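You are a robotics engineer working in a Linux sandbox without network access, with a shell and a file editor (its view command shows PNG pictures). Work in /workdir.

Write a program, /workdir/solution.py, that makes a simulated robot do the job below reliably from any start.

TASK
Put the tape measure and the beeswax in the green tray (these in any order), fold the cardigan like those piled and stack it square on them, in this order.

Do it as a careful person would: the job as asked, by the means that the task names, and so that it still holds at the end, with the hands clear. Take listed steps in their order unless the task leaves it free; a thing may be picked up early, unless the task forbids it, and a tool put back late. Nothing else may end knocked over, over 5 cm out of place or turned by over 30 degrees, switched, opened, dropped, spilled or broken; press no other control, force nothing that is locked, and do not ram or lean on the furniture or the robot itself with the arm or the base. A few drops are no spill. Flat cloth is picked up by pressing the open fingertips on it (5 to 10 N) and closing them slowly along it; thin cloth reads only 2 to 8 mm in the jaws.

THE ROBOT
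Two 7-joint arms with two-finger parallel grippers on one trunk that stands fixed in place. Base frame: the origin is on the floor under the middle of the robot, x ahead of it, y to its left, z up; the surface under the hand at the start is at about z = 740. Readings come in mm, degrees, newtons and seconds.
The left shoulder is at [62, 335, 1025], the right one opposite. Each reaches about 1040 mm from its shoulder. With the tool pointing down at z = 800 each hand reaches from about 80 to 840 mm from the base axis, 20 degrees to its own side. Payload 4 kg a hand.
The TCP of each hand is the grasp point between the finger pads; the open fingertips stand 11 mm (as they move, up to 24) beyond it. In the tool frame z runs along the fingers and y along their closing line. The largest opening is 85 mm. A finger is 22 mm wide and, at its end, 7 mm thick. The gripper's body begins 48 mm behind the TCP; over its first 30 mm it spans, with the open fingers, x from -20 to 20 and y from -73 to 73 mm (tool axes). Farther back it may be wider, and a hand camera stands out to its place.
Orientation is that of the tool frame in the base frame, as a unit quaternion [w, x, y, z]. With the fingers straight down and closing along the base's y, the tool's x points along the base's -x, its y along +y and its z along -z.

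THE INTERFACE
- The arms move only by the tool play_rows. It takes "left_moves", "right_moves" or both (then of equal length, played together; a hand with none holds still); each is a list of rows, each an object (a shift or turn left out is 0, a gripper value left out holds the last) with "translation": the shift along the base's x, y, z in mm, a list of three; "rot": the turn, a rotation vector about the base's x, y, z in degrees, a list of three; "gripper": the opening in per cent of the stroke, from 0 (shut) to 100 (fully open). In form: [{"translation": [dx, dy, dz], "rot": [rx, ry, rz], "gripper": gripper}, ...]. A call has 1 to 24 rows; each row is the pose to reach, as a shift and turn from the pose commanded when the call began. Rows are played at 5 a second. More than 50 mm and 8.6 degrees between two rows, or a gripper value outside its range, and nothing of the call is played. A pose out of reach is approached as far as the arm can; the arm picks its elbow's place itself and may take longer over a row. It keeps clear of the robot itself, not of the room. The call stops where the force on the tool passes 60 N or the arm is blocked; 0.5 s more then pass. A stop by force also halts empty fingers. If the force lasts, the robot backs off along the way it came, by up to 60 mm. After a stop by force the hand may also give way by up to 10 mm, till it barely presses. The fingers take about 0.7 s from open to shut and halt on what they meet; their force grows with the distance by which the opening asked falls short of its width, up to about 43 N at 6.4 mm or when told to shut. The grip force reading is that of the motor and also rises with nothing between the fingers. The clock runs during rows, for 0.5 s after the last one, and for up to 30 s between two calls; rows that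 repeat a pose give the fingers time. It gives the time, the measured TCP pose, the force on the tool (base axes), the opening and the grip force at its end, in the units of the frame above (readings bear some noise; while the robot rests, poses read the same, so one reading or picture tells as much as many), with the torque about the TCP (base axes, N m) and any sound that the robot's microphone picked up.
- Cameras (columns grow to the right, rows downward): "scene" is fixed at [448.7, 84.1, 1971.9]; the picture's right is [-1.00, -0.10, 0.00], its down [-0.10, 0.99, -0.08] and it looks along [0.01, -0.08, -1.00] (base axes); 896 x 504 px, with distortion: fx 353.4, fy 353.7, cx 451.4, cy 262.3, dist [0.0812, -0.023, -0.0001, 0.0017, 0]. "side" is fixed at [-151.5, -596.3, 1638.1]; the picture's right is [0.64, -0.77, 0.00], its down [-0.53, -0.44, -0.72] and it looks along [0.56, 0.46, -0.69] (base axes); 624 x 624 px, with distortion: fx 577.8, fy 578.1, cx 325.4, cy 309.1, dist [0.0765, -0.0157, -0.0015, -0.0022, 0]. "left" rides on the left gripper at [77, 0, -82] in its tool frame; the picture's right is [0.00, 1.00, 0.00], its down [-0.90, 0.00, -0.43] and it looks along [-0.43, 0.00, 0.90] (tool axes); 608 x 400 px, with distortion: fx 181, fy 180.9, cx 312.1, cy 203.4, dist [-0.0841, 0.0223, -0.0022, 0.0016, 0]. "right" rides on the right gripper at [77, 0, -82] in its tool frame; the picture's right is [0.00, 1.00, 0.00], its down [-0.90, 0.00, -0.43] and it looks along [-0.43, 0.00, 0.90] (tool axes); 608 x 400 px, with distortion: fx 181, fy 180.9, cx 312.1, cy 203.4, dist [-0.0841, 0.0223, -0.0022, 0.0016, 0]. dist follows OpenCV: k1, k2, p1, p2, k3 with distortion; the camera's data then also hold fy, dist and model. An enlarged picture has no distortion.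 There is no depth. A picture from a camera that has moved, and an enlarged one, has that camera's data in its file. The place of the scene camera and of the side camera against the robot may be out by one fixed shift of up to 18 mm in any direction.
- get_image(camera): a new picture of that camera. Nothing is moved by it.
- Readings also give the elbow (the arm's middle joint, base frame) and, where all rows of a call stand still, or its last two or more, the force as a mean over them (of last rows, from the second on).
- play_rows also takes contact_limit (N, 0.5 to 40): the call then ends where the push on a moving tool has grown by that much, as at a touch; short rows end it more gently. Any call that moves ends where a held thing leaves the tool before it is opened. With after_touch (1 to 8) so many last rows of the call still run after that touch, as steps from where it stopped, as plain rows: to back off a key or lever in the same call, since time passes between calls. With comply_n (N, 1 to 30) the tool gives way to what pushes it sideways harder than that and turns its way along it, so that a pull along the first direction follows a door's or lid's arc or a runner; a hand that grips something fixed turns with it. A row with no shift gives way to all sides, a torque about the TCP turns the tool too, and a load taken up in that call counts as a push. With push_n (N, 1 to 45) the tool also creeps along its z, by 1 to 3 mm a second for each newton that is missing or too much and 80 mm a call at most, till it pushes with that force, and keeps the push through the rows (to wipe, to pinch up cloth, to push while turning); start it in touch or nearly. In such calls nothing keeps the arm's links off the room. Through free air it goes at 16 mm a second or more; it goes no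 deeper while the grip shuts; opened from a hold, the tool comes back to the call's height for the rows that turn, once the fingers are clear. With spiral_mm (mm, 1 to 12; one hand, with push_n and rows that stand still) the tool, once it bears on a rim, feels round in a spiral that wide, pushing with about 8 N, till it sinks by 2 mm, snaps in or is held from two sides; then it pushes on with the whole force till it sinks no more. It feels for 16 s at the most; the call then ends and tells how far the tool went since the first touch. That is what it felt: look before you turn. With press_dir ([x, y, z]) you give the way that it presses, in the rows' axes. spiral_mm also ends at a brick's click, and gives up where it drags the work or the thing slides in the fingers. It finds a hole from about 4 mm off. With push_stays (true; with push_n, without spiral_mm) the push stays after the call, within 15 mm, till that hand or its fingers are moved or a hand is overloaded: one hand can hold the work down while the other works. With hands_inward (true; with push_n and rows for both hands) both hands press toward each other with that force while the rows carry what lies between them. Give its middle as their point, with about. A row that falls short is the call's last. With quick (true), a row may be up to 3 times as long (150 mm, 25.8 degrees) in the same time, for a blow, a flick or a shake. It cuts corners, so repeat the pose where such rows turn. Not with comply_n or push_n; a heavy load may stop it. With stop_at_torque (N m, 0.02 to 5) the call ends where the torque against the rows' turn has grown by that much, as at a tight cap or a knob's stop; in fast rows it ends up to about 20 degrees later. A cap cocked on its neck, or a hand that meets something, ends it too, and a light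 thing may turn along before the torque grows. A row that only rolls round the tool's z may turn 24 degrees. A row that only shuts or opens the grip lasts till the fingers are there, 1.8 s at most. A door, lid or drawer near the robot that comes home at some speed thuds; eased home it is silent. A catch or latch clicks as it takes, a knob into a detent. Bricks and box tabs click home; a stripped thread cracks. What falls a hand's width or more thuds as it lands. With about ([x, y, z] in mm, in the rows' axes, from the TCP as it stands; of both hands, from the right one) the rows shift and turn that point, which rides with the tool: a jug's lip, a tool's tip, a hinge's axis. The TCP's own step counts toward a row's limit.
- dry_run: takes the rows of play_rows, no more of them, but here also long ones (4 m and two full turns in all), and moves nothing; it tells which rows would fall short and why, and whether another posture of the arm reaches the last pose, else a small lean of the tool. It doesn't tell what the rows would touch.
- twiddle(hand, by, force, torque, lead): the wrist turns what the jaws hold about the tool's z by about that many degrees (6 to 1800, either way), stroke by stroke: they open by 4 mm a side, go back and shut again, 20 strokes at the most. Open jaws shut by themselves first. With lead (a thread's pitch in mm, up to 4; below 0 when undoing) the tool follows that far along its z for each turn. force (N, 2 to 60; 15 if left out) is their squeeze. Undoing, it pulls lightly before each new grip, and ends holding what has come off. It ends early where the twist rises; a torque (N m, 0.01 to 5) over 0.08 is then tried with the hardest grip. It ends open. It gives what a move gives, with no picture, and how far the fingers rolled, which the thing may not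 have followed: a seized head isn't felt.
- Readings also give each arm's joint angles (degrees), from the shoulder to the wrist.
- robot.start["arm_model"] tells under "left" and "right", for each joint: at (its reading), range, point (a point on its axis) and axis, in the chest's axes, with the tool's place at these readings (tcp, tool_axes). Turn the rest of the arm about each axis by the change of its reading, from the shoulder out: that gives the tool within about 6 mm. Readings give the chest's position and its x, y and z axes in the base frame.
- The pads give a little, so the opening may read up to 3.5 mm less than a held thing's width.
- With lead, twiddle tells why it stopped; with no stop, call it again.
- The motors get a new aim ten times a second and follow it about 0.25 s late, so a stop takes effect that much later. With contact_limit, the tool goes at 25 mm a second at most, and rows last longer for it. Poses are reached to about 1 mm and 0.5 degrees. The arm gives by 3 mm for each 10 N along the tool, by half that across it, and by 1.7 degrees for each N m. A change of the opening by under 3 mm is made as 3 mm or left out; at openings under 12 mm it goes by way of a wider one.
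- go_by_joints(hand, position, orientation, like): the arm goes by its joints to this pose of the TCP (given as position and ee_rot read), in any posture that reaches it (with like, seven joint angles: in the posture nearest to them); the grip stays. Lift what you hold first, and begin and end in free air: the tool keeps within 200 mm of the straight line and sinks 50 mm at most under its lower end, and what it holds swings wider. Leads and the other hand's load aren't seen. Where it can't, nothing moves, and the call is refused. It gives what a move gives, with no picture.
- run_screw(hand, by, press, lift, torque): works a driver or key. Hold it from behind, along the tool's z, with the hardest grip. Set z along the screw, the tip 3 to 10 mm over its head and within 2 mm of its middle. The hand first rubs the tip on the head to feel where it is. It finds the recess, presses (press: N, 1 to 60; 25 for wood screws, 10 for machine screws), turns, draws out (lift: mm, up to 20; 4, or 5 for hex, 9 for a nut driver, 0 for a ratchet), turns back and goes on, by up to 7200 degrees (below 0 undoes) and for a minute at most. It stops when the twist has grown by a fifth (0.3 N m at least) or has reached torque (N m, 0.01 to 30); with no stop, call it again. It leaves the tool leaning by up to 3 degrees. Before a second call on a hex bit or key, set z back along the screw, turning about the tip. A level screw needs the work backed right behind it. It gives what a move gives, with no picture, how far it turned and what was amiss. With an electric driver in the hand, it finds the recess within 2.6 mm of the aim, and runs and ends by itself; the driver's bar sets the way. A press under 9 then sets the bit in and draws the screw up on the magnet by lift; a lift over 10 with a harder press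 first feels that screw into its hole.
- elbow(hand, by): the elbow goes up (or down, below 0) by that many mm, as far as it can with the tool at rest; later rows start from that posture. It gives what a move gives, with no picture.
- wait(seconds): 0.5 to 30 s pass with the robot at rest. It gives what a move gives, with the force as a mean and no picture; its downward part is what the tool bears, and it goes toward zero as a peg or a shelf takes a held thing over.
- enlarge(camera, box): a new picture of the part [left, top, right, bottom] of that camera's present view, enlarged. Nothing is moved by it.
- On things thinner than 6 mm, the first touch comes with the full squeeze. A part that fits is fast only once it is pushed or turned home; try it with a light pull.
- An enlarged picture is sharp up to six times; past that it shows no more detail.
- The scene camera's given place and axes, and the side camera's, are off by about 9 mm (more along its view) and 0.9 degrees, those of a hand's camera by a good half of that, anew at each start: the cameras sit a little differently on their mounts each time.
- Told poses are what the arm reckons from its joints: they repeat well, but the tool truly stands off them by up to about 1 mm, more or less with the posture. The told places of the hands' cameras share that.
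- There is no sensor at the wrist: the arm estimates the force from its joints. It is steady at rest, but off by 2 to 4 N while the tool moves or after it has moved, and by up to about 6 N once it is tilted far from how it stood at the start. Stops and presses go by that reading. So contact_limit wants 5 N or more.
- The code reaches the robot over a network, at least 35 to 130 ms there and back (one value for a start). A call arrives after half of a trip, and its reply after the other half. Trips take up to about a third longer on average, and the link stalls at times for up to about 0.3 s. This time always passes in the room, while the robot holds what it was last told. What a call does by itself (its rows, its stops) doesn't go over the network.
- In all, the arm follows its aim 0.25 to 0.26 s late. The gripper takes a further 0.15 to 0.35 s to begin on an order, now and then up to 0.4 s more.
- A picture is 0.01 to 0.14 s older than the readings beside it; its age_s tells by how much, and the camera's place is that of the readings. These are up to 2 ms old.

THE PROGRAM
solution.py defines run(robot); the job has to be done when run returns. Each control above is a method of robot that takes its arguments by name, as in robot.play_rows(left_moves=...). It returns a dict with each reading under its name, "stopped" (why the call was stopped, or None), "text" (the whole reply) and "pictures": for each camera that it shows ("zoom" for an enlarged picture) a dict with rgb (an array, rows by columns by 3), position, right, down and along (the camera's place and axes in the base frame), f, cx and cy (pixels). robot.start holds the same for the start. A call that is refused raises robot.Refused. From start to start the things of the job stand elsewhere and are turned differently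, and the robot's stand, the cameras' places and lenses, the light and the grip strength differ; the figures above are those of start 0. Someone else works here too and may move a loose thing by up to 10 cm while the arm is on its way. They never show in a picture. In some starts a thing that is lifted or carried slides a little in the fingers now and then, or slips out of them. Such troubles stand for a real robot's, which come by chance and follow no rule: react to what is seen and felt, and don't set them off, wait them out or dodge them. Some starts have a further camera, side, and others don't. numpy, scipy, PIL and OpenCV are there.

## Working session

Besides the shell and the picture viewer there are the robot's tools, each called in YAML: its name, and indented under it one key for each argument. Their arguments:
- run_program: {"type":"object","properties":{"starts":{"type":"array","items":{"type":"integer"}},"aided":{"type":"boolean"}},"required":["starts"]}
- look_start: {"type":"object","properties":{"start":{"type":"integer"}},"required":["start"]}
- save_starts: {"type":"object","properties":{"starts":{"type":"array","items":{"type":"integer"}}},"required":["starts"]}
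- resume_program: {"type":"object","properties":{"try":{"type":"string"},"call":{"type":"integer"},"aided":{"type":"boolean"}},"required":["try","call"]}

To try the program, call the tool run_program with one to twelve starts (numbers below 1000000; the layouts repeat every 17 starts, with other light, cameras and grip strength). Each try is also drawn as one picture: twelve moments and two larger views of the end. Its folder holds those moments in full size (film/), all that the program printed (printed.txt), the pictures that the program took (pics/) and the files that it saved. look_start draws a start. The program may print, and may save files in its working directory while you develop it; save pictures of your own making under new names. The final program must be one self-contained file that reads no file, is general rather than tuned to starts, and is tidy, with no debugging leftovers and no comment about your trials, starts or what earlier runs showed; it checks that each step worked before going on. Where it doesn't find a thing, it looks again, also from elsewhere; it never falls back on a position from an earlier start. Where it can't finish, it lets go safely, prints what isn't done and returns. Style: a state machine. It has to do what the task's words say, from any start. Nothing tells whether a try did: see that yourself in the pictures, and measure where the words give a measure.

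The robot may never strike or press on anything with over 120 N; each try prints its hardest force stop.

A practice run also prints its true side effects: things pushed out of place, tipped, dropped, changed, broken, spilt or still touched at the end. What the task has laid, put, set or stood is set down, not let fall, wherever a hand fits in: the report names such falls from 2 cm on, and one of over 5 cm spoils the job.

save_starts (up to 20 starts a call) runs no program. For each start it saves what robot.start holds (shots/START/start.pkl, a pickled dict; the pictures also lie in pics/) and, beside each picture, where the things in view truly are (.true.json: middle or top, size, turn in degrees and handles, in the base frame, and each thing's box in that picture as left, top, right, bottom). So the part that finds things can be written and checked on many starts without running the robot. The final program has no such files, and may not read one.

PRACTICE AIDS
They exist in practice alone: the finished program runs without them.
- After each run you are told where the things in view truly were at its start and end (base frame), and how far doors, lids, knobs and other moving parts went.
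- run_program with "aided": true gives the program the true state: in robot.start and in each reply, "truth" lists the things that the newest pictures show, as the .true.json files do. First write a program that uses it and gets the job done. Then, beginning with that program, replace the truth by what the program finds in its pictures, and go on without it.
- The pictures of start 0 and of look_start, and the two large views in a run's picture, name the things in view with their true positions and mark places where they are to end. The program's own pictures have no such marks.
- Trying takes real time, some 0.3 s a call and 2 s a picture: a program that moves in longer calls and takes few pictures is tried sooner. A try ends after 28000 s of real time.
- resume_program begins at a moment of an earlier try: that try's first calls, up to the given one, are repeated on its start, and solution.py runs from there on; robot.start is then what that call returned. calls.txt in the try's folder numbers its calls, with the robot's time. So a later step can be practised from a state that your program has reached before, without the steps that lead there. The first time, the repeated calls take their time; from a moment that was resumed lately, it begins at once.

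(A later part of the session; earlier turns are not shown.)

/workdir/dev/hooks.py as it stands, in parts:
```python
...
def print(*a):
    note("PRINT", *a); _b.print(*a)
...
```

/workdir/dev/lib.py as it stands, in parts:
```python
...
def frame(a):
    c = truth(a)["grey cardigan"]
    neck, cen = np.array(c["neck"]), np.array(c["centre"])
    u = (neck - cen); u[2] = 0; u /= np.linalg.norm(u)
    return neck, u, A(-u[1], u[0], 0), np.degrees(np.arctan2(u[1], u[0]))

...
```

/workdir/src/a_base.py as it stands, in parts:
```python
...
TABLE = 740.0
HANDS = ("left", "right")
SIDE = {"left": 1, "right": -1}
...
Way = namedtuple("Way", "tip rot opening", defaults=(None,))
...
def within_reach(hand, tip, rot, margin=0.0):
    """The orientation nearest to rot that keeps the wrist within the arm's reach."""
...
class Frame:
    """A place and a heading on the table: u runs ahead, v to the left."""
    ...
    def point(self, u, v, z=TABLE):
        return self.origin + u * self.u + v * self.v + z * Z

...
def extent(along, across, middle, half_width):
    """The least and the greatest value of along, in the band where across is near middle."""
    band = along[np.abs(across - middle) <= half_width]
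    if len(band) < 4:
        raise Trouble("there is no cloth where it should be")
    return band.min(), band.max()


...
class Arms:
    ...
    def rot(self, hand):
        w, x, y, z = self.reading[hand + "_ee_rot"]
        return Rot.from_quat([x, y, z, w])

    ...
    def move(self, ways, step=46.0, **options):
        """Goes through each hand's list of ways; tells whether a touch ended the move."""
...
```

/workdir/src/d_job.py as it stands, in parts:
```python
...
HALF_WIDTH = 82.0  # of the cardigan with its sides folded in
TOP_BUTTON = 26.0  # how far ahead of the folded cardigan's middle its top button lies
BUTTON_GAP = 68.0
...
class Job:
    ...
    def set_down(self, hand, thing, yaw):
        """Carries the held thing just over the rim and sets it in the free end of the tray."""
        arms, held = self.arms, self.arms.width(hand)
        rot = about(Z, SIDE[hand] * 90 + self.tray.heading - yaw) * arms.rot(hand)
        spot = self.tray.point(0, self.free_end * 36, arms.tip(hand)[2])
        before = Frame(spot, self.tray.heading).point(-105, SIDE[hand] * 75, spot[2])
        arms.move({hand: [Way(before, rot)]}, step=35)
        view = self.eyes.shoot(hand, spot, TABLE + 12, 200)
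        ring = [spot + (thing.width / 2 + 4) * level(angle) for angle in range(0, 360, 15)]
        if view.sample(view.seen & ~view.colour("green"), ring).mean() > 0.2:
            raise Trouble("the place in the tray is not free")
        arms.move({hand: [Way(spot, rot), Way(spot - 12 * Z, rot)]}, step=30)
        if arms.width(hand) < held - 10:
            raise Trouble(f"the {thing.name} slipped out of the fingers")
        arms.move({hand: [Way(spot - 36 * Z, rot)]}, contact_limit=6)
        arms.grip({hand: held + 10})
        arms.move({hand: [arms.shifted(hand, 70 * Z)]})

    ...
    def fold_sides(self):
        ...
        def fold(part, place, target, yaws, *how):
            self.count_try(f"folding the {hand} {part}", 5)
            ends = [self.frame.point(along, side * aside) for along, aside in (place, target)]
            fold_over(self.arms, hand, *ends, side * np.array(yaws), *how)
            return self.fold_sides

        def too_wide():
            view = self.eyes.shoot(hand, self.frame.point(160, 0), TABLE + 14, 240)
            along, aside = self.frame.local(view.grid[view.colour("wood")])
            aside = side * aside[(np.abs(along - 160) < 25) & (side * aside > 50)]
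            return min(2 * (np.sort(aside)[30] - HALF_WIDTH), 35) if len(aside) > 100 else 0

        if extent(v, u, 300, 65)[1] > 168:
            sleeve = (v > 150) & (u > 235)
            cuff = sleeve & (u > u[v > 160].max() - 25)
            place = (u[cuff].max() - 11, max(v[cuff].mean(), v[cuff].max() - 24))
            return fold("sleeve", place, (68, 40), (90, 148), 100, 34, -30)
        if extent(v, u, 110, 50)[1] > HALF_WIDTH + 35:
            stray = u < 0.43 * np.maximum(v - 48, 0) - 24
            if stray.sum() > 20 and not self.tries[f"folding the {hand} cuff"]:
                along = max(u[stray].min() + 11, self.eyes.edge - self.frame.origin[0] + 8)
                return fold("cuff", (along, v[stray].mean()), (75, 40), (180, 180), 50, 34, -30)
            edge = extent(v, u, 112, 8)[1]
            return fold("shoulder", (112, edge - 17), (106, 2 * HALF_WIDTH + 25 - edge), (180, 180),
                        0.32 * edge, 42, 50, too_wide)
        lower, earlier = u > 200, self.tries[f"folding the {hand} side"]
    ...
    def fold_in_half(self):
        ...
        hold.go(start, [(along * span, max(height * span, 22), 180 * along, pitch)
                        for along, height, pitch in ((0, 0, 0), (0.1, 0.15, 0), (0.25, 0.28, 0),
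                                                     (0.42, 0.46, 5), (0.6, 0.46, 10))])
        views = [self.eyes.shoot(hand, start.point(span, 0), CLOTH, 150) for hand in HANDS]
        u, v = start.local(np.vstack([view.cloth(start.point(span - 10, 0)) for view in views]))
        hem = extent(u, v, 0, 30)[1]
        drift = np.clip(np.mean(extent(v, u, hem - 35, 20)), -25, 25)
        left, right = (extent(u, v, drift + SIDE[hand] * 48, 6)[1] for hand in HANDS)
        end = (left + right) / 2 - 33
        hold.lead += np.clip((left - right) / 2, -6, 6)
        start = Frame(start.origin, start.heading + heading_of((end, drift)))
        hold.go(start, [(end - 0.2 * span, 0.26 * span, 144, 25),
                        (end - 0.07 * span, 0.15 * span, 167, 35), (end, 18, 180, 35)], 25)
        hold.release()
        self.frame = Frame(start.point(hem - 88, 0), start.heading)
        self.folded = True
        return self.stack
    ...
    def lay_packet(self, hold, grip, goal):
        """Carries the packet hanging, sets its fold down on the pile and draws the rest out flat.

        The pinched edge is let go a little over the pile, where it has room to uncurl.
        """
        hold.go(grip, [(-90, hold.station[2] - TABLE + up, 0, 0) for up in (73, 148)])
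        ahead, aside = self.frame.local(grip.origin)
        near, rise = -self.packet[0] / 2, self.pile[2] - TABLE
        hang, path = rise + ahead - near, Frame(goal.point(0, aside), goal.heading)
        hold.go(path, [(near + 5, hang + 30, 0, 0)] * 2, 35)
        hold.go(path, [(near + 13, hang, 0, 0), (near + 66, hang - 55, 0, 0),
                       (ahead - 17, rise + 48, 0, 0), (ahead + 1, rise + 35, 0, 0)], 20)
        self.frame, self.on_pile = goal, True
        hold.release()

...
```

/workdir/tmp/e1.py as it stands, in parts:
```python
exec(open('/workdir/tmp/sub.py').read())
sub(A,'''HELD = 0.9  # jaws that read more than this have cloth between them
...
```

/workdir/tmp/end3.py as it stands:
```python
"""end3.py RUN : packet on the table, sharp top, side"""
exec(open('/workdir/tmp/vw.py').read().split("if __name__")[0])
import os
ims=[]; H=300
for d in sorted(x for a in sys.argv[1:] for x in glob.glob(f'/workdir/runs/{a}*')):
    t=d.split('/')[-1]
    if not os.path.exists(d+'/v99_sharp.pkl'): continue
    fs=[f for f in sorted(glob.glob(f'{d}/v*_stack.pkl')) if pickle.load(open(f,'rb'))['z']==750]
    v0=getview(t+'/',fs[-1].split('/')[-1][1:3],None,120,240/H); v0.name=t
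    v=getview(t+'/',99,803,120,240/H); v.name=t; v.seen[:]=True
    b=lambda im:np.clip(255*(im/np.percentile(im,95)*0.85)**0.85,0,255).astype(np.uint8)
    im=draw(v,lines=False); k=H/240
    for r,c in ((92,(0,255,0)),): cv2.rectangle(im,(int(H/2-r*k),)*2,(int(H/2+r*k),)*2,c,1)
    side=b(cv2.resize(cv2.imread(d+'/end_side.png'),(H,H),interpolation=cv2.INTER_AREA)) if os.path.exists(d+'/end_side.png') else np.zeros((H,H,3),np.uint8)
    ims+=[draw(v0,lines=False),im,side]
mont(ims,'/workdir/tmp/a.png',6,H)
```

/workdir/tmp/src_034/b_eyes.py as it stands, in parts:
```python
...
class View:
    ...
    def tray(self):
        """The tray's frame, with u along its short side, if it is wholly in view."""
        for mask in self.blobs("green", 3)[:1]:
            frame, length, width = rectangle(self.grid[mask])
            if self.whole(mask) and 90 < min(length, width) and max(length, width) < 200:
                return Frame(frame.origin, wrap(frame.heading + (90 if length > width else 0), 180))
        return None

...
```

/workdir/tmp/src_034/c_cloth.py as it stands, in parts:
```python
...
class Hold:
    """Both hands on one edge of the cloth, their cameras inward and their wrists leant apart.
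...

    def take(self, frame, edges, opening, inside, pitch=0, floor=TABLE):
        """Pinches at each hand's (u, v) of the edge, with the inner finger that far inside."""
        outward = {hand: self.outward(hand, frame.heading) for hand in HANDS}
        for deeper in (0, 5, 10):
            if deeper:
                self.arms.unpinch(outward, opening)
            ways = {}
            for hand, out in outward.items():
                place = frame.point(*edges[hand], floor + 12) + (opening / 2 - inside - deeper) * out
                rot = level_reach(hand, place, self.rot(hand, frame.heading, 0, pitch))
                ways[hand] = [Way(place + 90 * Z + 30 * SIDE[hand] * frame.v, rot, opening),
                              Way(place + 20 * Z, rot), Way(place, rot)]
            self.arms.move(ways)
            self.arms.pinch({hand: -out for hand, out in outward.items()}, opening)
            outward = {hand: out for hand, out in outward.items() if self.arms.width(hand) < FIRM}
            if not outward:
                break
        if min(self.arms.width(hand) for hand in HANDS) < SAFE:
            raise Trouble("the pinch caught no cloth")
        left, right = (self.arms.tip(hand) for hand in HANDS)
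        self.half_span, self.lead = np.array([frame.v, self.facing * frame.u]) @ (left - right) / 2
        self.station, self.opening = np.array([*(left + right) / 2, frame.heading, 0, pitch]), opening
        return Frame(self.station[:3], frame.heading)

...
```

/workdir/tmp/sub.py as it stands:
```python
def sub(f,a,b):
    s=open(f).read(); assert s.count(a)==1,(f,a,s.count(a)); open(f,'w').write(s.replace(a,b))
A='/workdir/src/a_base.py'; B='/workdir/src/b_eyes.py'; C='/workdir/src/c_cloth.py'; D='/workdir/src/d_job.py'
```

View /workdir/tmp/a.png

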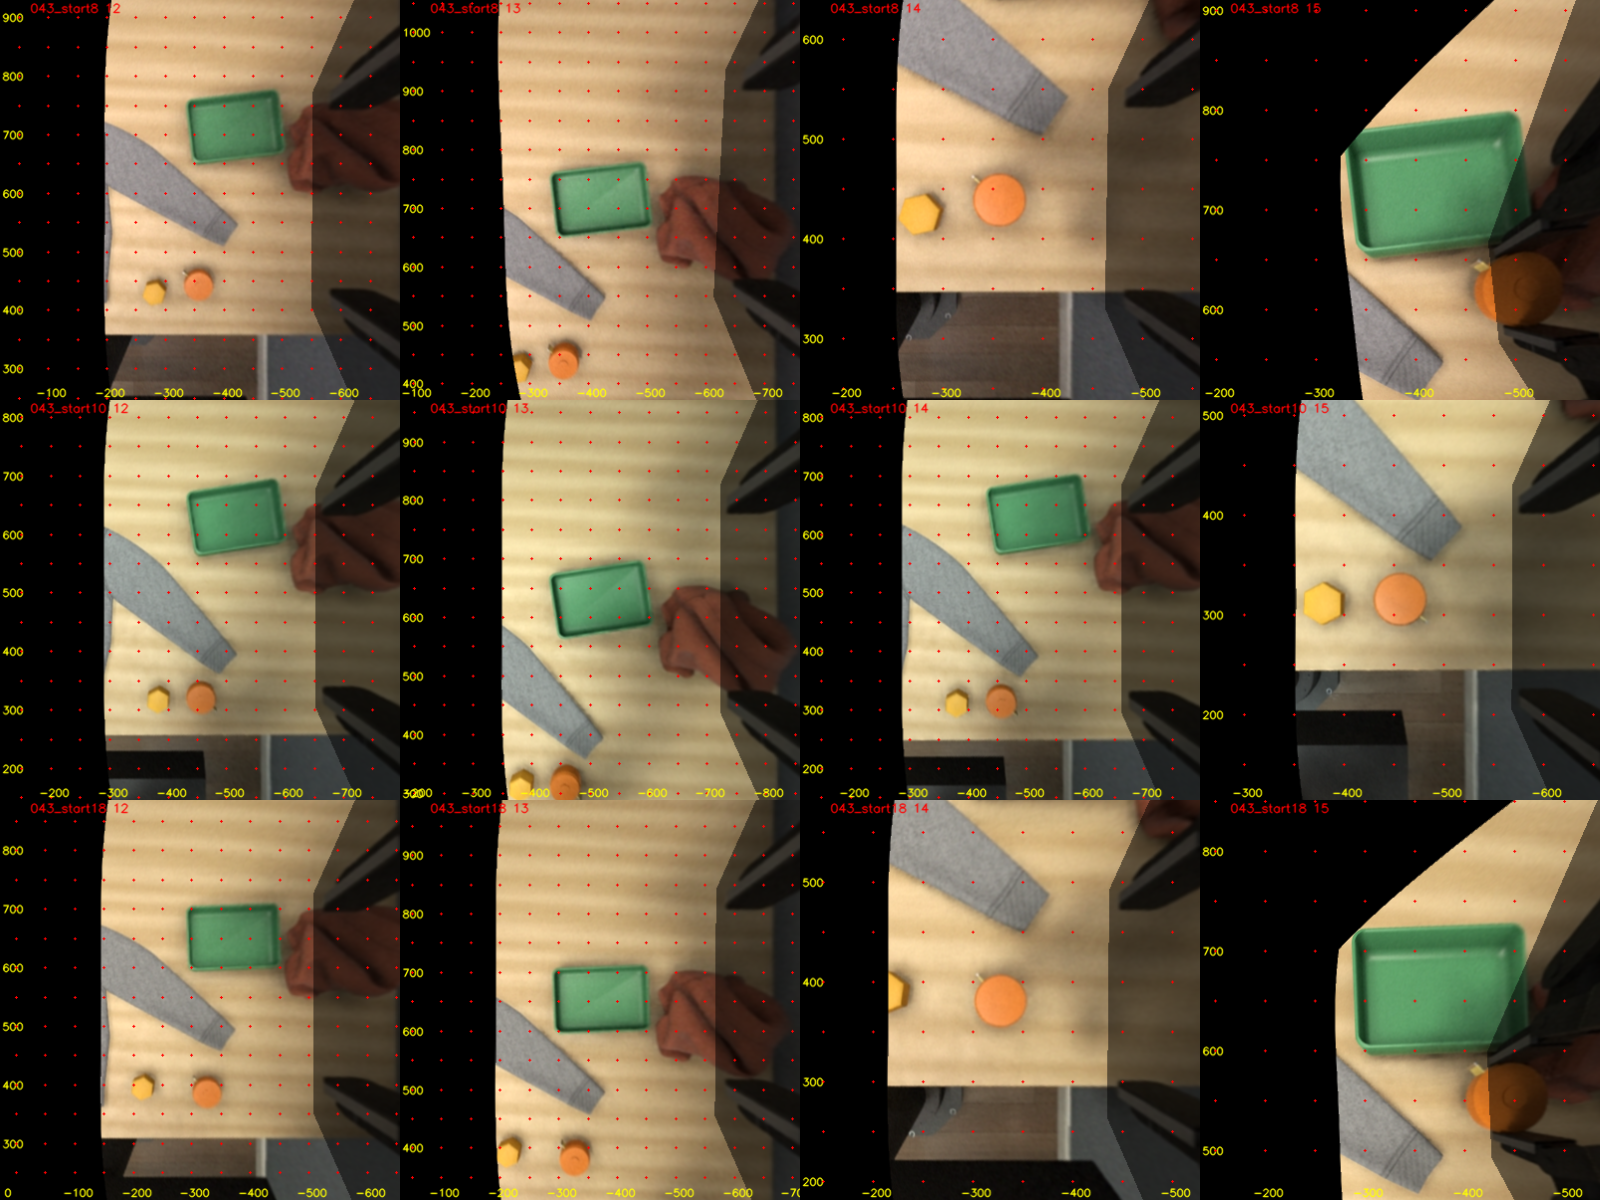

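```bash
cd /workdir; cp -r src tmp/src_043; python3 - <<'EOF'
exec(open('/workdir/tmp/sub.py').read())
sub(D,'''        before = Frame(spot, self.tray.heading).point(-105, SIDE[hand] * 75, spot[2])
        arms.move({hand: [Way(before, rot)]}, step=35)
''','''        arms.move({hand: [Way(self.tray.point(-105, SIDE[hand] * 40, spot[2]), rot)]}, step=35)
''')
sub(D,'end = (left + right) / 2 - 33','end = (left + right) / 2 - 37')
sub(D,'TOP_BUTTON = 26.0','TOP_BUTTON = 28.0')
sub(D,'''        if extent(v, u, 300, 65)[1] > 168:
            sleeve = (v > 150) & (u > 235)
            cuff = sleeve & (u > u[v > 160].max() - 25)
            place = (u[cuff].max() - 11, max(v[cuff].mean(), v[cuff].max() - 24))
            return fold("sleeve", place, (68, 40), (90, 148), 100, 34, -30)
''','''        fresh = not self.tries[f"folding the {hand} sleeve"]
        if extent(v, u, 300, 65)[1] > (162 if fresh else 168):
            cuff = (v > 150) & (u > max(u[v > 160].max() - 25, 235))
            place = (u[cuff].max() - 11, max(v[cuff].mean(), v[cuff].max() - 24))
            buried = min(extent(v, u, along, 5)[1] for along in (230, 280)) < 182
            if fresh and buried and not self.tries[f"folding the {hand} elbow"]:
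                return fold("elbow", place, (335, 212), (90, 90), 8, 34, 0)
            return fold("sleeve", place, (68, 40), (90, 148), 100, 34, -30)
''')
sub(D,'''        hang, path = rise + ahead - near, Frame(goal.point(0, aside), goal.heading)
''','''        hang, path = rise + ahead - near, Frame(goal.point(0, aside), goal.heading)
        left, right = hold.leans(path, ahead, rise + 35)  # a leant hand draws its side farther
        ahead, hold.lead = ahead - 11 * (left + right), hold.lead + 11 * (right - left)
''')
sub(D,'(ahead - 17, rise + 48, 0, 0), (ahead + 1, rise + 35, 0, 0)], 20)','(ahead - 18, rise + 48, 0, 0), (ahead, rise + 35, 0, 0)], 20)')
sub(C,'''    def take(self, frame, edges''','''    def leans(self, frame, u, height):
        """The part of each hand's direction that the reach turns along a frame, at a station."""
        return [within_reach(hand, frame.point(u, SIDE[hand] * self.half_span, TABLE + height),
                             self.rot(hand, frame.heading, 0, 0)).apply(Z) @ frame.u for hand in HANDS]

    def take(self, frame, edges''')
EOF
python3 build.py extra=probe; python3 - <<'EOF'
exec(open('/workdir/tmp/vw.py').read().split("if __name__")[0])
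h=Hold(None,1,4,22); h.half_span=60
for p in [(640,184),(690,334),(790,384),(740,234),(740,329),(790,234),(640,384),(740,184),(740,284)]:
    print(p,np.round(22*np.array(h.leans(Frame(p,0),38,85)),1))
EOF
```

```text
(640, 184) [0.6 0.6]
(690, 334) [0.6 7.1]
(790, 384) [ 6.6 14.9]
(740, 234) [1.6 6.9]
(740, 329) [2.7 9.5]
(790, 234) [4.8 9.7]
(640, 384) [0.6 6.3]
(740, 184) [1.3 5.7]
(740, 284) [2.1 8.2]
```

run_program:
  starts: [28,19,34,35,37,39,40,43,44,45,46,50]
  aided: true

```text
start 28: the program ran to its end; ended at 277 s after 182 calls; force stops 0; side effects: none; picture: runs/044_start28/film.png
truly, at the start (base frame, mm): tape measure middle [409.0, -470.0, 751.0], turned 73.0 degrees; green tray top [739.0, -513.0, 745.0], turned 10.0 degrees; beeswax middle [453.0, -372.0, 750.0], turned 89.0 degrees; grey cardigan middle [574.0, -140.0, 742.0], its own corners (two of the hem, then the upper outer ends) [[479.0, 215.0, 746.0], [467.0, -491.0, 746.0], [713.0, -306.0, 741.0], [718.0, 22.0, 741.0]], the middle of its top edge [757.0, -143.0, 742.0], 100% lying open; folded cardigan middle [740.0, 183.0, 778.0], turned -89.0 degrees; folded cardigan middle [746.0, 191.0, 753.0], turned -91.0 degrees
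truly, at the end (base frame, mm): tape measure middle [731.0, -479.0, 756.0], turned 84.0 degrees; green tray top [739.0, -513.0, 745.0], turned 10.0 degrees; beeswax middle [745.0, -547.0, 755.0], turned 98.0 degrees; grey cardigan middle [732.0, 183.0, 808.0], its own corners (two of the hem, then the upper outer ends) [[722.0, 204.0, 826.0], [756.0, 174.0, 814.0], [791.0, 164.0, 801.0], [796.0, 225.0, 812.0]], the middle of its top edge [803.0, 181.0, 797.0], 22% lying open; folded cardigan middle [740.0, 183.0, 778.0], turned -89.0 degrees; folded cardigan middle [746.0, 191.0, 753.0], turned -91.0 degrees; green tray middle [739.0, -513.0, 752.0], turned 10.0 degrees

start 19: the program ran to its end; ended at 288 s after 192 calls; force stops 0; side effects: none; picture: runs/044_start19/film.png
truly, at the start (base frame, mm): tape measure middle [485.0, -254.0, 751.0], turned -30.0 degrees; green tray top [758.0, -299.0, 745.0], turned 2.0 degrees; beeswax middle [473.0, -162.0, 750.0], turned 96.0 degrees; grey cardigan middle [624.0, 60.0, 742.0], its own corners (two of the hem, then the upper outer ends) [[500.0, 405.0, 746.0], [547.0, -300.0, 746.0], [776.0, -95.0, 741.0], [754.0, 233.0, 741.0]], the middle of its top edge [807.0, 72.0, 742.0], 100% lying open; folded cardigan middle [790.0, 383.0, 778.0], turned -89.0 degrees; folded cardigan middle [796.0, 391.0, 753.0], turned -91.0 degrees
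truly, at the end (base frame, mm): tape measure middle [755.0, -262.0, 756.0], turned -27.0 degrees; green tray top [758.0, -299.0, 745.0], turned 2.0 degrees; beeswax middle [760.0, -335.0, 755.0], turned 99.0 degrees; grey cardigan middle [771.0, 384.0, 811.0], its own corners (two of the hem, then the upper outer ends) [[803.0, 408.0, 816.0], [819.0, 365.0, 815.0], [831.0, 369.0, 808.0], [816.0, 415.0, 800.0]], the middle of its top edge [848.0, 382.0, 800.0], 19% lying open; orange shorts middle [725.0, -495.0, 782.0], its own corners (two of the hem, then the upper outer ends) [[677.0, -467.0, 741.0], [711.0, -551.0, 741.0], [763.0, -519.0, 744.0], [762.0, -470.0, 741.0]], the middle of its top edge [799.0, -475.0, 742.0], 19% lying open; green tray middle [758.0, -299.0, 752.0], turned 2.0 degrees; folded cardigan middle [790.0, 383.0, 778.0], turned -89.0 degrees; folded cardigan middle [796.0, 391.0, 753.0], turned -91.0 degrees

start 34: the program ran to its end; ended at 257 s after 172 calls; force stops 0; side effects: none; picture: runs/044_start34/film.png
truly, at the start (base frame, mm): tape measure middle [284.0, -422.0, 751.0], turned 179.0 degrees; green tray top [611.0, -452.0, 745.0], turned 8.0 degrees; beeswax middle [345.0, -347.0, 750.0], turned 96.0 degrees; grey cardigan middle [474.0, -90.0, 742.0], its own corners (two of the hem, then the upper outer ends) [[357.0, 258.0, 746.0], [389.0, -447.0, 746.0], [623.0, -248.0, 741.0], [608.0, 80.0, 741.0]], the middle of its top edge [657.0, -82.0, 742.0], 100% lying open; green tray middle [611.0, -452.0, 752.0], turned 8.0 degrees; folded cardigan middle [640.0, 234.0, 778.0], turned -89.0 degrees; orange shorts middle [575.0, -644.0, 782.0], its own corners (two of the hem, then the upper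 outer ends) [[527.0, -617.0, 741.0], [562.0, -701.0, 741.0], [613.0, -669.0, 744.0], [612.0, -619.0, 741.0]], the middle of its top edge [649.0, -625.0, 742.0], 19% lying open; folded cardigan middle [646.0, 242.0, 753.0], turned -91.0 degrees
truly, at the end (base frame, mm): tape measure middle [604.0, -418.0, 756.0], turned -175.0 degrees; green tray top [611.0, -452.0, 745.0], turned 8.0 degrees; beeswax middle [617.0, -488.0, 755.0], turned 103.0 degrees; grey cardigan middle [634.0, 234.0, 809.0], its own corners (two of the hem, then the upper outer ends) [[651.0, 276.0, 815.0], [673.0, 219.0, 811.0], [704.0, 195.0, 810.0], [687.0, 261.0, 806.0]], the middle of its top edge [706.0, 224.0, 797.0], 21% lying open; folded cardigan middle [640.0, 234.0, 778.0], turned -89.0 degrees; folded cardigan middle [646.0, 242.0, 753.0], turned -91.0 degrees; green tray middle [611.0, -452.0, 752.0], turned 8.0 degrees; orange shorts middle [575.0, -644.0, 782.0], its own corners (two of the hem, then the upper outer ends) [[527.0, -617.0, 741.0], [562.0, -701.0, 741.0], [613.0, -669.0, 744.0], [612.0, -619.0, 741.0]], the middle of its top edge [649.0, -625.0, 742.0], 19% lying open

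start 35: the program ran to its end; ended at 317 s after 219 calls; force stops 0; side effects: none; picture: runs/044_start35/film.png
truly, at the start (base frame, mm): tape measure middle [382.0, -326.0, 751.0], turned 42.0 degrees; green tray top [655.0, -370.0, 745.0], turned 2.0 degrees; beeswax middle [390.0, -212.0, 750.0], turned 82.0 degrees; grey cardigan middle [524.0, 9.0, 742.0], its own corners (two of the hem, then the upper outer ends) [[392.0, 352.0, 746.0], [455.0, -351.0, 746.0], [680.0, -142.0, 741.0], [650.0, 186.0, 741.0]], the middle of its top edge [706.0, 26.0, 742.0], 100% lying open; folded cardigan middle [690.0, 333.0, 778.0], turned -89.0 degrees; green tray middle [655.0, -370.0, 752.0], turned 2.0 degrees
truly, at the end (base frame, mm): tape measure middle [652.0, -330.0, 756.0], turned 45.0 degrees; green tray top [655.0, -370.0, 745.0], turned 2.0 degrees; beeswax middle [658.0, -401.0, 755.0], turned 84.0 degrees; grey cardigan middle [678.0, 339.0, 809.0], its own corners (two of the hem, then the upper outer ends) [[714.0, 347.0, 814.0], [726.0, 310.0, 819.0], [751.0, 299.0, 812.0], [737.0, 347.0, 800.0]], the middle of its top edge [748.0, 321.0, 803.0], 20% lying open; folded cardigan middle [690.0, 333.0, 778.0], turned -89.0 degrees; green tray middle [655.0, -370.0, 752.0], turned 2.0 degrees; folded cardigan middle [696.0, 341.0, 753.0], turned -91.0 degrees; orange shorts middle [625.0, -545.0, 782.0], its own corners (two of the hem, then the upper outer ends) [[577.0, -517.0, 741.0], [611.0, -601.0, 741.0], [663.0, -569.0, 744.0], [662.0, -520.0, 741.0]], the middle of its top edge [699.0, -525.0, 742.0], 19% lying open
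put_away: the beeswax has gone from its place

start 37: the program ran to its end; ended at 283 s after 186 calls; force stops 0; side effects: none; picture: runs/044_start37/film.png
truly, at the start (base frame, mm): tape measure middle [438.0, -428.0, 751.0], turned -63.0 degrees; green tray top [734.0, -451.0, 745.0], turned -16.0 degrees; beeswax middle [446.0, -312.0, 750.0], turned 94.0 degrees; grey cardigan middle [574.0, -90.0, 742.0], its own corners (two of the hem, then the upper outer ends) [[463.0, 260.0, 746.0], [483.0, -446.0, 746.0], [720.0, -250.0, 741.0], [711.0, 78.0, 741.0]], the middle of its top edge [757.0, -85.0, 742.0], 100% lying open; folded cardigan middle [740.0, 234.0, 778.0], turned -89.0 degrees; folded cardigan middle [746.0, 242.0, 753.0], turned -91.0 degrees
truly, at the end (base frame, mm): tape measure middle [742.0, -416.0, 756.0], turned -109.0 degrees; green tray top [734.0, -451.0, 745.0], turned -16.0 degrees; beeswax middle [724.0, -485.0, 755.0], turned 78.0 degrees; grey cardigan middle [729.0, 236.0, 807.0], its own corners (two of the hem, then the upper outer ends) [[765.0, 257.0, 812.0], [767.0, 230.0, 808.0], [794.0, 207.0, 804.0], [785.0, 269.0, 802.0]], the middle of its top edge [810.0, 240.0, 799.0], 22% lying open; folded cardigan middle [740.0, 234.0, 778.0], turned -89.0 degrees; folded cardigan middle [746.0, 242.0, 753.0], turned -91.0 degrees; green tray middle [734.0, -451.0, 752.0], turned -16.0 degrees

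start 39: the program ran to its end; ended at 251 s after 178 calls; force stops 0; side effects: none; picture: runs/044_start39/film.png
truly, at the start (base frame, mm): tape measure middle [419.0, -336.0, 751.0], turned 21.0 degrees; green tray top [728.0, -329.0, 745.0], turned 1.0 degrees; beeswax middle [409.0, -220.0, 750.0], turned 109.0 degrees; grey cardigan middle [574.0, 10.0, 742.0], its own corners (two of the hem, then the upper outer ends) [[439.0, 351.0, 746.0], [508.0, -352.0, 746.0], [731.0, -140.0, 741.0], [699.0, 187.0, 741.0]], the middle of its top edge [756.0, 27.0, 742.0], 100% lying open
truly, at the end (base frame, mm): tape measure middle [726.0, -293.0, 756.0], turned 22.0 degrees; green tray top [728.0, -329.0, 745.0], turned 1.0 degrees; beeswax middle [728.0, -364.0, 755.0], turned 120.0 degrees; grey cardigan middle [728.0, 332.0, 808.0], its own corners (two of the hem, then the upper outer ends) [[757.0, 341.0, 811.0], [776.0, 317.0, 813.0], [792.0, 309.0, 804.0], [780.0, 358.0, 803.0]], the middle of its top edge [804.0, 324.0, 804.0], 21% lying open; folded cardigan middle [740.0, 329.0, 778.0], turned -86.0 degrees; green tray middle [728.0, -329.0, 752.0], turned 1.0 degrees; folded cardigan middle [743.0, 338.0, 753.0], turned -88.0 degrees; orange shorts middle [675.0, -544.0, 782.0], its own corners (two of the hem, then the upper outer ends) [[627.0, -517.0, 741.0], [662.0, -601.0, 741.0], [713.0, -569.0, 744.0], [712.0, -519.0, 741.0]], the middle of its top edge [749.0, -525.0, 742.0], 19% lying open

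start 40: the program ran to its end; ended at 288 s after 191 calls; force stops 0; side effects: none; picture: runs/044_start40/film.png
truly, at the start (base frame, mm): tape measure middle [460.0, -409.0, 751.0], turned 83.0 degrees; green tray top [765.0, -447.0, 745.0], turned -1.0 degrees; beeswax middle [479.0, -309.0, 750.0], turned 96.0 degrees; grey cardigan middle [624.0, -90.0, 742.0], its own corners (two of the hem, then the upper outer ends) [[493.0, 253.0, 746.0], [554.0, -451.0, 746.0], [779.0, -242.0, 741.0], [751.0, 86.0, 741.0]], the middle of its top edge [807.0, -74.0, 742.0], 100% lying open
truly, at the end (base frame, mm): tape measure middle [764.0, -410.0, 756.0], turned 82.0 degrees; green tray top [765.0, -447.0, 745.0], turned -1.0 degrees; beeswax middle [765.0, -481.0, 755.0], turned 96.0 degrees; grey cardigan middle [778.0, 240.0, 809.0], its own corners (two of the hem, then the upper outer ends) [[812.0, 268.0, 812.0], [814.0, 227.0, 824.0], [840.0, 221.0, 817.0], [825.0, 265.0, 803.0]], the middle of its top edge [850.0, 238.0, 801.0], 20% lying open; folded cardigan middle [790.0, 234.0, 778.0], turned -89.0 degrees; green tray middle [765.0, -447.0, 752.0], turned -1.0 degrees; folded cardigan middle [796.0, 242.0, 753.0], turned -91.0 degrees

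start 43: the program ran to its end; ended at 281 s after 204 calls; force stops 0; side effects: none; picture: runs/044_start43/film.png
truly, at the start (base frame, mm): tape measure middle [318.0, -262.0, 751.0], turned -141.0 degrees; green tray top [617.0, -298.0, 745.0], turned -15.0 degrees; beeswax middle [348.0, -162.0, 750.0], turned 73.0 degrees; grey cardigan middle [474.0, 60.0, 742.0], its own corners (two of the hem, then the upper outer ends) [[372.0, 413.0, 746.0], [373.0, -293.0, 746.0], [616.0, -104.0, 741.0], [615.0, 225.0, 741.0]], the middle of its top edge [657.0, 60.0, 742.0], 100% lying open; folded cardigan middle [645.0, 391.0, 778.0], turned -87.0 degrees; folded cardigan middle [649.0, 400.0, 753.0], turned -90.0 degrees; green tray middle [617.0, -298.0, 752.0], turned -15.0 degrees; small neck band middle [800.0, 348.0, 742.0], its own corners [[765.0, 268.0, 741.0], [831.0, 268.0, 741.0], [834.0, 269.0, 742.0], [768.0, 268.0, 743.0]], 56% lying open
truly, at the end (base frame, mm): tape measure middle [627.0, -262.0, 756.0], turned 167.0 degrees; green tray top [617.0, -298.0, 745.0], turned -15.0 degrees; beeswax middle [608.0, -332.0, 755.0], turned 51.0 degrees; grey cardigan middle [624.0, 392.0, 808.0], its own corners (two of the hem, then the upper outer ends) [[638.0, 385.0, 813.0], [659.0, 379.0, 817.0], [678.0, 370.0, 802.0], [691.0, 427.0, 802.0]], the middle of its top edge [694.0, 384.0, 805.0], 23% lying open; folded cardigan middle [645.0, 391.0, 778.0], turned -87.0 degrees; green tray middle [617.0, -298.0, 752.0], turned -15.0 degrees; orange shorts middle [575.0, -494.0, 782.0], its own corners (two of the hem, then the upper outer ends) [[527.0, -467.0, 741.0], [562.0, -551.0, 741.0], [613.0, -519.0, 744.0], [612.0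, -469.0, 741.0]], the middle of its top edge [649.0, -475.0, 742.0], 19% lying open; folded cardigan middle [649.0, 400.0, 753.0], turned -90.0 degrees; small neck band middle [800.0, 348.0, 742.0], its own corners [[765.0, 268.0, 741.0], [831.0, 268.0, 741.0], [834.0, 269.0, 742.0], [768.0, 268.0, 743.0]], 56% lying open
put_away: the arm was stopped: stopped in row 1 (right hand): the held thing left the tool; the commanded pose is now the measured one
put_away: the arm was stopped: stopped in row 6 (right hand): the held thing left the tool; the commanded pose is now the measured one

start 44: the program ran to its end; ended at 321 s after 194 calls; force stops 0; side effects: none; picture: runs/044_start44/film.png
truly, at the start (base frame, mm): tape measure middle [316.0, -454.0, 751.0], turned -130.0 degrees; green tray top [631.0, -516.0, 745.0], turned 9.0 degrees; beeswax middle [312.0, -378.0, 750.0], turned 88.0 degrees; grey cardigan middle [474.0, -140.0, 742.0], its own corners (two of the hem, then the upper outer ends) [[389.0, 217.0, 746.0], [357.0, -488.0, 746.0], [608.0, -310.0, 741.0], [623.0, 18.0, 741.0]], the middle of its top edge [657.0, -148.0, 742.0], 100% lying open; folded cardigan middle [640.0, 183.0, 778.0], turned -89.0 degrees; folded cardigan middle [646.0, 191.0, 753.0], turned -91.0 degrees; green tray middle [631.0, -516.0, 752.0], turned 9.0 degrees; orange shorts middle [575.0, -695.0, 782.0], its own corners (two of the hem, then the upper outer ends) [[527.0, -667.0, 741.0], [561.0, -751.0, 741.0], [613.0, -719.0, 744.0], [612.0, -670.0, 741.0]], the middle of its top edge [649.0, -675.0, 742.0], 19% lying open; small neck band middle [800.0, 147.0, 742.0], its own corners [[765.0, 68.0, 741.0], [831.0, 67.0, 741.0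], [834.0, 68.0, 742.0], [768.0, 68.0, 743.0]], 56% lying open
truly, at the end (base frame, mm): tape measure middle [624.0, -481.0, 756.0], turned -136.0 degrees; green tray top [631.0, -516.0, 745.0], turned 9.0 degrees; beeswax middle [637.0, -552.0, 755.0], turned 95.0 degrees; grey cardigan middle [626.0, 184.0, 808.0], its own corners (two of the hem, then the upper outer ends) [[671.0, 184.0, 800.0], [616.0, 167.0, 818.0], [695.0, 161.0, 806.0], [676.0, 200.0, 801.0]], the middle of its top edge [704.0, 177.0, 801.0], 20% lying open; folded cardigan middle [640.0, 183.0, 778.0], turned -89.0 degrees; folded cardigan middle [646.0, 191.0, 753.0], turned -91.0 degrees; green tray middle [631.0, -516.0, 752.0], turned 9.0 degrees

start 45: the program ran to its end; ended at 277 s after 189 calls; force stops 0; side effects: none; picture: runs/044_start45/film.png
truly, at the start (base frame, mm): tape measure middle [409.0, -470.0, 751.0], turned 73.0 degrees; green tray top [739.0, -513.0, 745.0], turned 10.0 degrees; beeswax middle [453.0, -372.0, 750.0], turned 89.0 degrees; grey cardigan middle [574.0, -140.0, 742.0], its own corners (two of the hem, then the upper outer ends) [[478.0, 215.0, 746.0], [467.0, -491.0, 746.0], [713.0, -306.0, 741.0], [718.0, 22.0, 741.0]], the middle of its top edge [757.0, -143.0, 742.0], 100% lying open; folded cardigan middle [740.0, 184.0, 778.0], turned -89.0 degrees; folded cardigan middle [746.0, 192.0, 753.0], turned -91.0 degrees
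truly, at the end (base frame, mm): tape measure middle [731.0, -478.0, 756.0], turned 88.0 degrees; green tray top [739.0, -513.0, 745.0], turned 10.0 degrees; beeswax middle [744.0, -548.0, 755.0], turned 102.0 degrees; grey cardigan middle [729.0, 180.0, 807.0], its own corners (two of the hem, then the upper outer ends) [[763.0, 197.0, 810.0], [742.0, 186.0, 808.0], [788.0, 166.0, 808.0], [778.0, 194.0, 798.0]], the middle of its top edge [802.0, 172.0, 807.0], 22% lying open; folded cardigan middle [740.0, 184.0, 778.0], turned -89.0 degrees; folded cardigan middle [746.0, 192.0, 753.0], turned -91.0 degrees; green tray middle [739.0, -513.0, 752.0], turned 10.0 degrees
put_away: the arm was stopped: stopped in row 5 (right hand): the held thing left the tool; the commanded pose is now the measured one

start 46: the program ran to its end; ended at 248 s after 174 calls; force stops 0; side effects: none; picture: runs/044_start46/film.png
truly, at the start (base frame, mm): tape measure middle [386.0, -411.0, 751.0], turned 7.0 degrees; green tray top [725.0, -448.0, 745.0], turned 2.0 degrees; beeswax middle [432.0, -306.0, 750.0], turned 85.0 degrees; grey cardigan middle [574.0, -90.0, 742.0], its own corners (two of the hem, then the upper outer ends) [[458.0, 258.0, 746.0], [489.0, -447.0, 746.0], [723.0, -248.0, 741.0], [708.0, 80.0, 741.0]], the middle of its top edge [757.0, -82.0, 742.0], 100% lying open; green tray middle [725.0, -448.0, 752.0], turned 2.0 degrees; folded cardigan middle [743.0, 240.0, 778.0], turned -87.0 degrees
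truly, at the end (base frame, mm): tape measure middle [723.0, -412.0, 756.0], turned 9.0 degrees; green tray top [725.0, -448.0, 745.0], turned 2.0 degrees; beeswax middle [726.0, -485.0, 755.0], turned 86.0 degrees; grey cardigan middle [730.0, 240.0, 807.0], its own corners (two of the hem, then the upper outer ends) [[761.0, 258.0, 811.0], [759.0, 223.0, 811.0], [787.0, 221.0, 806.0], [785.0, 280.0, 800.0]], the middle of its top edge [812.0, 234.0, 798.0], 22% lying open; folded cardigan middle [743.0, 240.0, 778.0], turned -87.0 degrees; folded cardigan middle [747.0, 248.0, 753.0], turned -90.0 degrees; green tray middle [725.0, -448.0, 752.0], turned 2.0 degrees

start 50: the program ran to its end; ended at 352 s after 219 calls; force stops 0; side effects: none; picture: runs/044_start50/film.png
truly, at the start (base frame, mm): tape measure middle [406.0, -394.0, 751.0], turned -60.0 degrees; green tray top [738.0, -408.0, 745.0], turned -1.0 degrees; beeswax middle [444.0, -271.0, 750.0], turned 108.0 degrees; grey cardigan middle [588.0, -39.0, 743.0], its own corners (two of the hem, then the upper outer ends) [[711.0, -375.0, 750.0], [653.0, 320.0, 745.0], [431.0, 110.0, 741.0], [464.0, -217.0, 741.0]], the middle of its top edge [406.0, -58.0, 742.0], 100% lying open; folded cardigan middle [740.0, 284.0, 778.0], turned -89.0 degrees; folded cardigan middle [746.0, 292.0, 753.0], turned -91.0 degrees; green tray middle [738.0, -408.0, 752.0], turned -1.0 degrees
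truly, at the end (base frame, mm): tape measure middle [738.0, -371.0, 756.0], turned -60.0 degrees; green tray top [738.0, -408.0, 745.0], turned -1.0 degrees; beeswax middle [738.0, -445.0, 755.0], turned 109.0 degrees; grey cardigan middle [726.0, 293.0, 808.0], its own corners (two of the hem, then the upper outer ends) [[747.0, 310.0, 812.0], [729.0, 271.0, 827.0], [773.0, 276.0, 812.0], [787.0, 329.0, 811.0]], the middle of its top edge [799.0, 281.0, 804.0], 22% lying open; folded cardigan middle [740.0, 284.0, 778.0], turned -89.0 degrees; folded cardigan middle [746.0, 292.0, 753.0], turned -91.0 degrees; green tray middle [738.0, -408.0, 752.0], turned -1.0 degrees; orange shorts middle [675.0, -594.0, 782.0], its own corners (two of the hem, then the upper outer ends) [[627.0, -567.0, 741.0], [662.0, -651.0, 741.0], [713.0, -619.0, 744.0], [712.0, -569.0, 741.0]], the middle of its top edge [749.0, -575.0, 742.0], 19% lying open
```

```bash
cd /workdir; python3 tmp/skew.py 044; python3 tmp/chk.py 044; python3 tmp/end3.py 044; grep -c "335\. " runs/044*/log.txt; grep -B2 -A6 "FOLD.*\[ *335\. " runs/044*/log.txt | grep -E "EDGES|FOLD"
```

```text
044_start19 pile [790.0, 383.0] near L/R -83 -87 far L/R 70 66 skew -4 mid -9 -3 pinch ['7.6', '8.4'] [([31, 56], '819.', '6.4'), ([22, -63], '819.', '7.6')]
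044_start28 pile [740.0, 183.0] near L/R -78 -81 far L/R 85 87 skew -1 mid 3 2 pinch ['8.0', '9.9'] [([34, 60], '825.', '7.6'), ([32, -58], '826.', '8.7')]
044_start34 pile [640.0, 234.0] near L/R -79 -76 far L/R 91 83 skew -2 mid 5 -2 pinch ['8.0', '9.5'] [([41, 59], '822.', '7.6'), ([33, -64], '822.', '8.4')]
044_start35 pile [690.0, 333.0] near L/R -80 -76 far L/R 84 70 skew -5 mid -0 4 pinch ['11.2', '8.3'] [([38, 61], '826.', '9.9'), ([25, -59], '825.', '7.7')]
044_start37 pile [740.0, 234.0] near L/R -84 -80 far L/R 83 77 skew -1 mid -1 -0 pinch ['7.8', '8.1'] [([39, 56], '823.', '7.0'), ([32, -64], '823.', '7.8')]
044_start39 pile [740.0, 329.0] near L/R -71 -81 far L/R 88 75 skew -12 mid 3 4 pinch ['8.8', '9.6'] [([38, 62], '822.', '8.0'), ([25, -55], '823.', '8.8')]
044_start40 pile [790.0, 234.0] near L/R -79 -78 far L/R 67 67 skew 1 mid -6 4 pinch ['8.3', '7.9'] [([26, 62], '821.', '7.9'), ([25, -55], '823.', '7.6')]
044_start43 pile [645.0, 391.0] near L/R -80 -91 far L/R 80 67 skew -12 mid -6 3 pinch ['7.7', '6.7'] [([37, 52], '822.', '6.4'), ([32, -62], '822.', '6.4')]
044_start44 pile [640.0, 183.0] near L/R -81 -80 far L/R 81 79 skew -0 mid -0 1 pinch ['7.6', '7.6'] [([36, 56], '822.', '7.2'), ([34, -62], '821.', '6.8')]
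044_start45 pile [740.0, 184.0] near L/R -80 -83 far L/R 87 87 skew -2 mid 3 2 pinch ['8.1', '8.1'] [([39, 55], '825.', '7.3'), ([31, -61], '826.', '7.6')]
044_start46 pile [743.0, 240.0] near L/R -76 -85 far L/R 83 77 skew -8 mid -0 -0 pinch ['7.2', '6.8'] [([42, 57], '822.', '7.2'), ([33, -63], '822.', '6.0')]
044_start50 pile [740.0, 284.0] near L/R -71 -87 far L/R 85 62 skew -20 mid -3 10 pinch ['8.8', '8.8'] [([32, 68], '825.', '7.5'), ([25, -48], '824.', '8.1')]
start19 | L 81 78 75 76 75 72 85 R 84 81 79 76 77 77 76 len -4 364 |  
      size 172x170 miss -14 2 buttons [[-53, 6], [16, 5]] | true u [-87, -84, 67, 70] v [-82, -79, 70, 81] neck [58, -2] top 842
start28 | L 99 99 96 94 91 90 87 R 73 78 82 85 85 83 82 len 2 381 |  
      size 174x180 miss 3 3 buttons [[-39, -5], [27, -8]] | true u [-82, -79, 86, 88] v [-88, -83, 86, 91] neck [63, -3] top 842
start34 | L 81 87 88 88 88 88 85 R 87 87 85 85 82 80 77 len -3 372 |  
      size 174x183 miss 9 -6 buttons [[-38, 4], [29, -1]] | true u [-79, -77, 84, 91] v [-86, -80, 69, 87] neck [66, -11] top 838
start35 | L 79 79 79 81 79 79 75 R 79 78 76 80 80 80 74 len -3 364 | ['put_away: the beeswax has gone from its place'] 
      size 170x172 miss -4 8 buttons [[-49, 13], [20, 1]] | true u [-80, -76, 71, 84] v [-80, -74, 79, 91] neck [58, -13] top 840
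start37 | L 84 85 87 88 90 90 85 R 87 85 86 88 88 88 83 len 4 376 |  
      size 172x188 miss -4 2 buttons [[-42, 6], [27, 6]] | true u [-84, -81, 77, 84] v [-92, -90, 87, 93] neck [70, 5] top 829
start39 | L 90 90 88 90 90 90 88 R 87 88 86 86 85 82 79 len 2 375 |  
      size 172x180 miss 4 10 buttons [[-43, 6], [20, -1]] | true u [-82, -72, 75, 88] v [-87, -79, 89, 92] neck [63, -9] top 837
start40 | L 82 82 81 81 79 81 87 R 78 81 85 86 85 82 77 len -2 369 |  
      size 170x174 miss -8 3 buttons [[-45, 7], [27, 4]] | true u [-79, -78, 68, 68] v [-81, -80, 86, 89] neck [60, 3] top 836
start43 | L 87 87 87 90 90 90 88 R 75 76 77 79 79 80 85 len -2 372 | ['put_away: the arm was stopped: stopped in row 1 (right hand): the held thing left the tool; the commanded pose is now the measured one', 'put_away: the arm was stopped: stopped in row 6 (right hand): the held thing left the tool; the commanded pose is now the measured one'] 
      size 177x189 miss -16 -1 buttons [[-59, -2], [12, -9]] | true u [-91, -80, 67, 81] v [-94, -79, 89, 96] neck [49, -10] top 842
start44 | L 91 91 93 94 93 91 76 R 73 72 73 76 77 79 79 len 4 375 |  
      size 171x176 miss -3 2 buttons [[-50, 6], [20, -1]] | true u [-81, -80, 80, 81] v [-85, -80, 79, 91] neck [64, -7] top 839
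start45 | L 81 85 87 88 90 90 90 R 81 81 80 82 88 89 92 len -2 374 | ['put_away: the arm was stopped: stopped in row 5 (right hand): the held thing left the tool; the commanded pose is now the measured one'] 
      size 178x190 miss 4 -8 buttons [[-48, -4], [23, -9]] | true u [-83, -81, 87, 88] v [-93, -78, 86, 93] neck [62, -13] top 836
start46 | L 90 88 90 93 93 93 93 R 79 79 80 82 83 88 89 len -4 374 |  
      size 172x189 miss -5 2 buttons [[-42, -1], [26, -4]] | true u [-86, -76, 77, 84] v [-97, -87, 88, 95] neck [69, -10] top 831
start50 | L 96 97 97 100 99 94 88 R 64 69 73 76 76 74 68 len 2 364 |  
      size 174x187 miss 2 13 buttons [[-33, 10], [33, 3]] | true u [-87, -71, 63, 86] v [-81, -78, 97, 103] neck [59, -4] top 836
runs/044_start19/log.txt:4
runs/044_start28/log.txt:0
runs/044_start34/log.txt:0
runs/044_start35/log.txt:2
runs/044_start37/log.txt:0
runs/044_start39/log.txt:0
runs/044_start40/log.txt:0
runs/044_start43/log.txt:0
runs/044_start44/log.txt:1
runs/044_start45/log.txt:0
runs/044_start46/log.txt:0
runs/044_start50/log.txt:0
runs/044_start19/log.txt-  EDGES L 108 170 174 168 164 179 176 R 116 146 146 145 145 144 144 len 2 370
runs/044_start19/log.txt:  FOLD left [323.5 166.1] [335. 212.] frame [409.2  42.3   0. ]
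runs/044_start19/log.txt-  EDGES L 80 77 76 77 76 73 89 R 119 168 176 174 171 163 166 len -3 368
runs/044_start19/log.txt:  FOLD right [ 328.  -158.5] [ 335. -212.] frame [409.2  42.3   0. ]
runs/044_start35/log.txt-  EDGES L 79 79 79 80 80 79 76 R 108 173 180 179 173 159 127 len -3 364
runs/044_start35/log.txt:  FOLD right [ 296.5 -155.9] [ 335. -212.] frame [408.2 -18.7   0. ]
runs/044_start44/log.txt-  EDGES L 114 177 197 177 179 182 170 R 112 143 145 146 146 138 126 len 0 374
runs/044_start44/log.txt:  FOLD left [314.5 165.4] [335. 212.] frame [ 401.5 -164.4    0. ]
```

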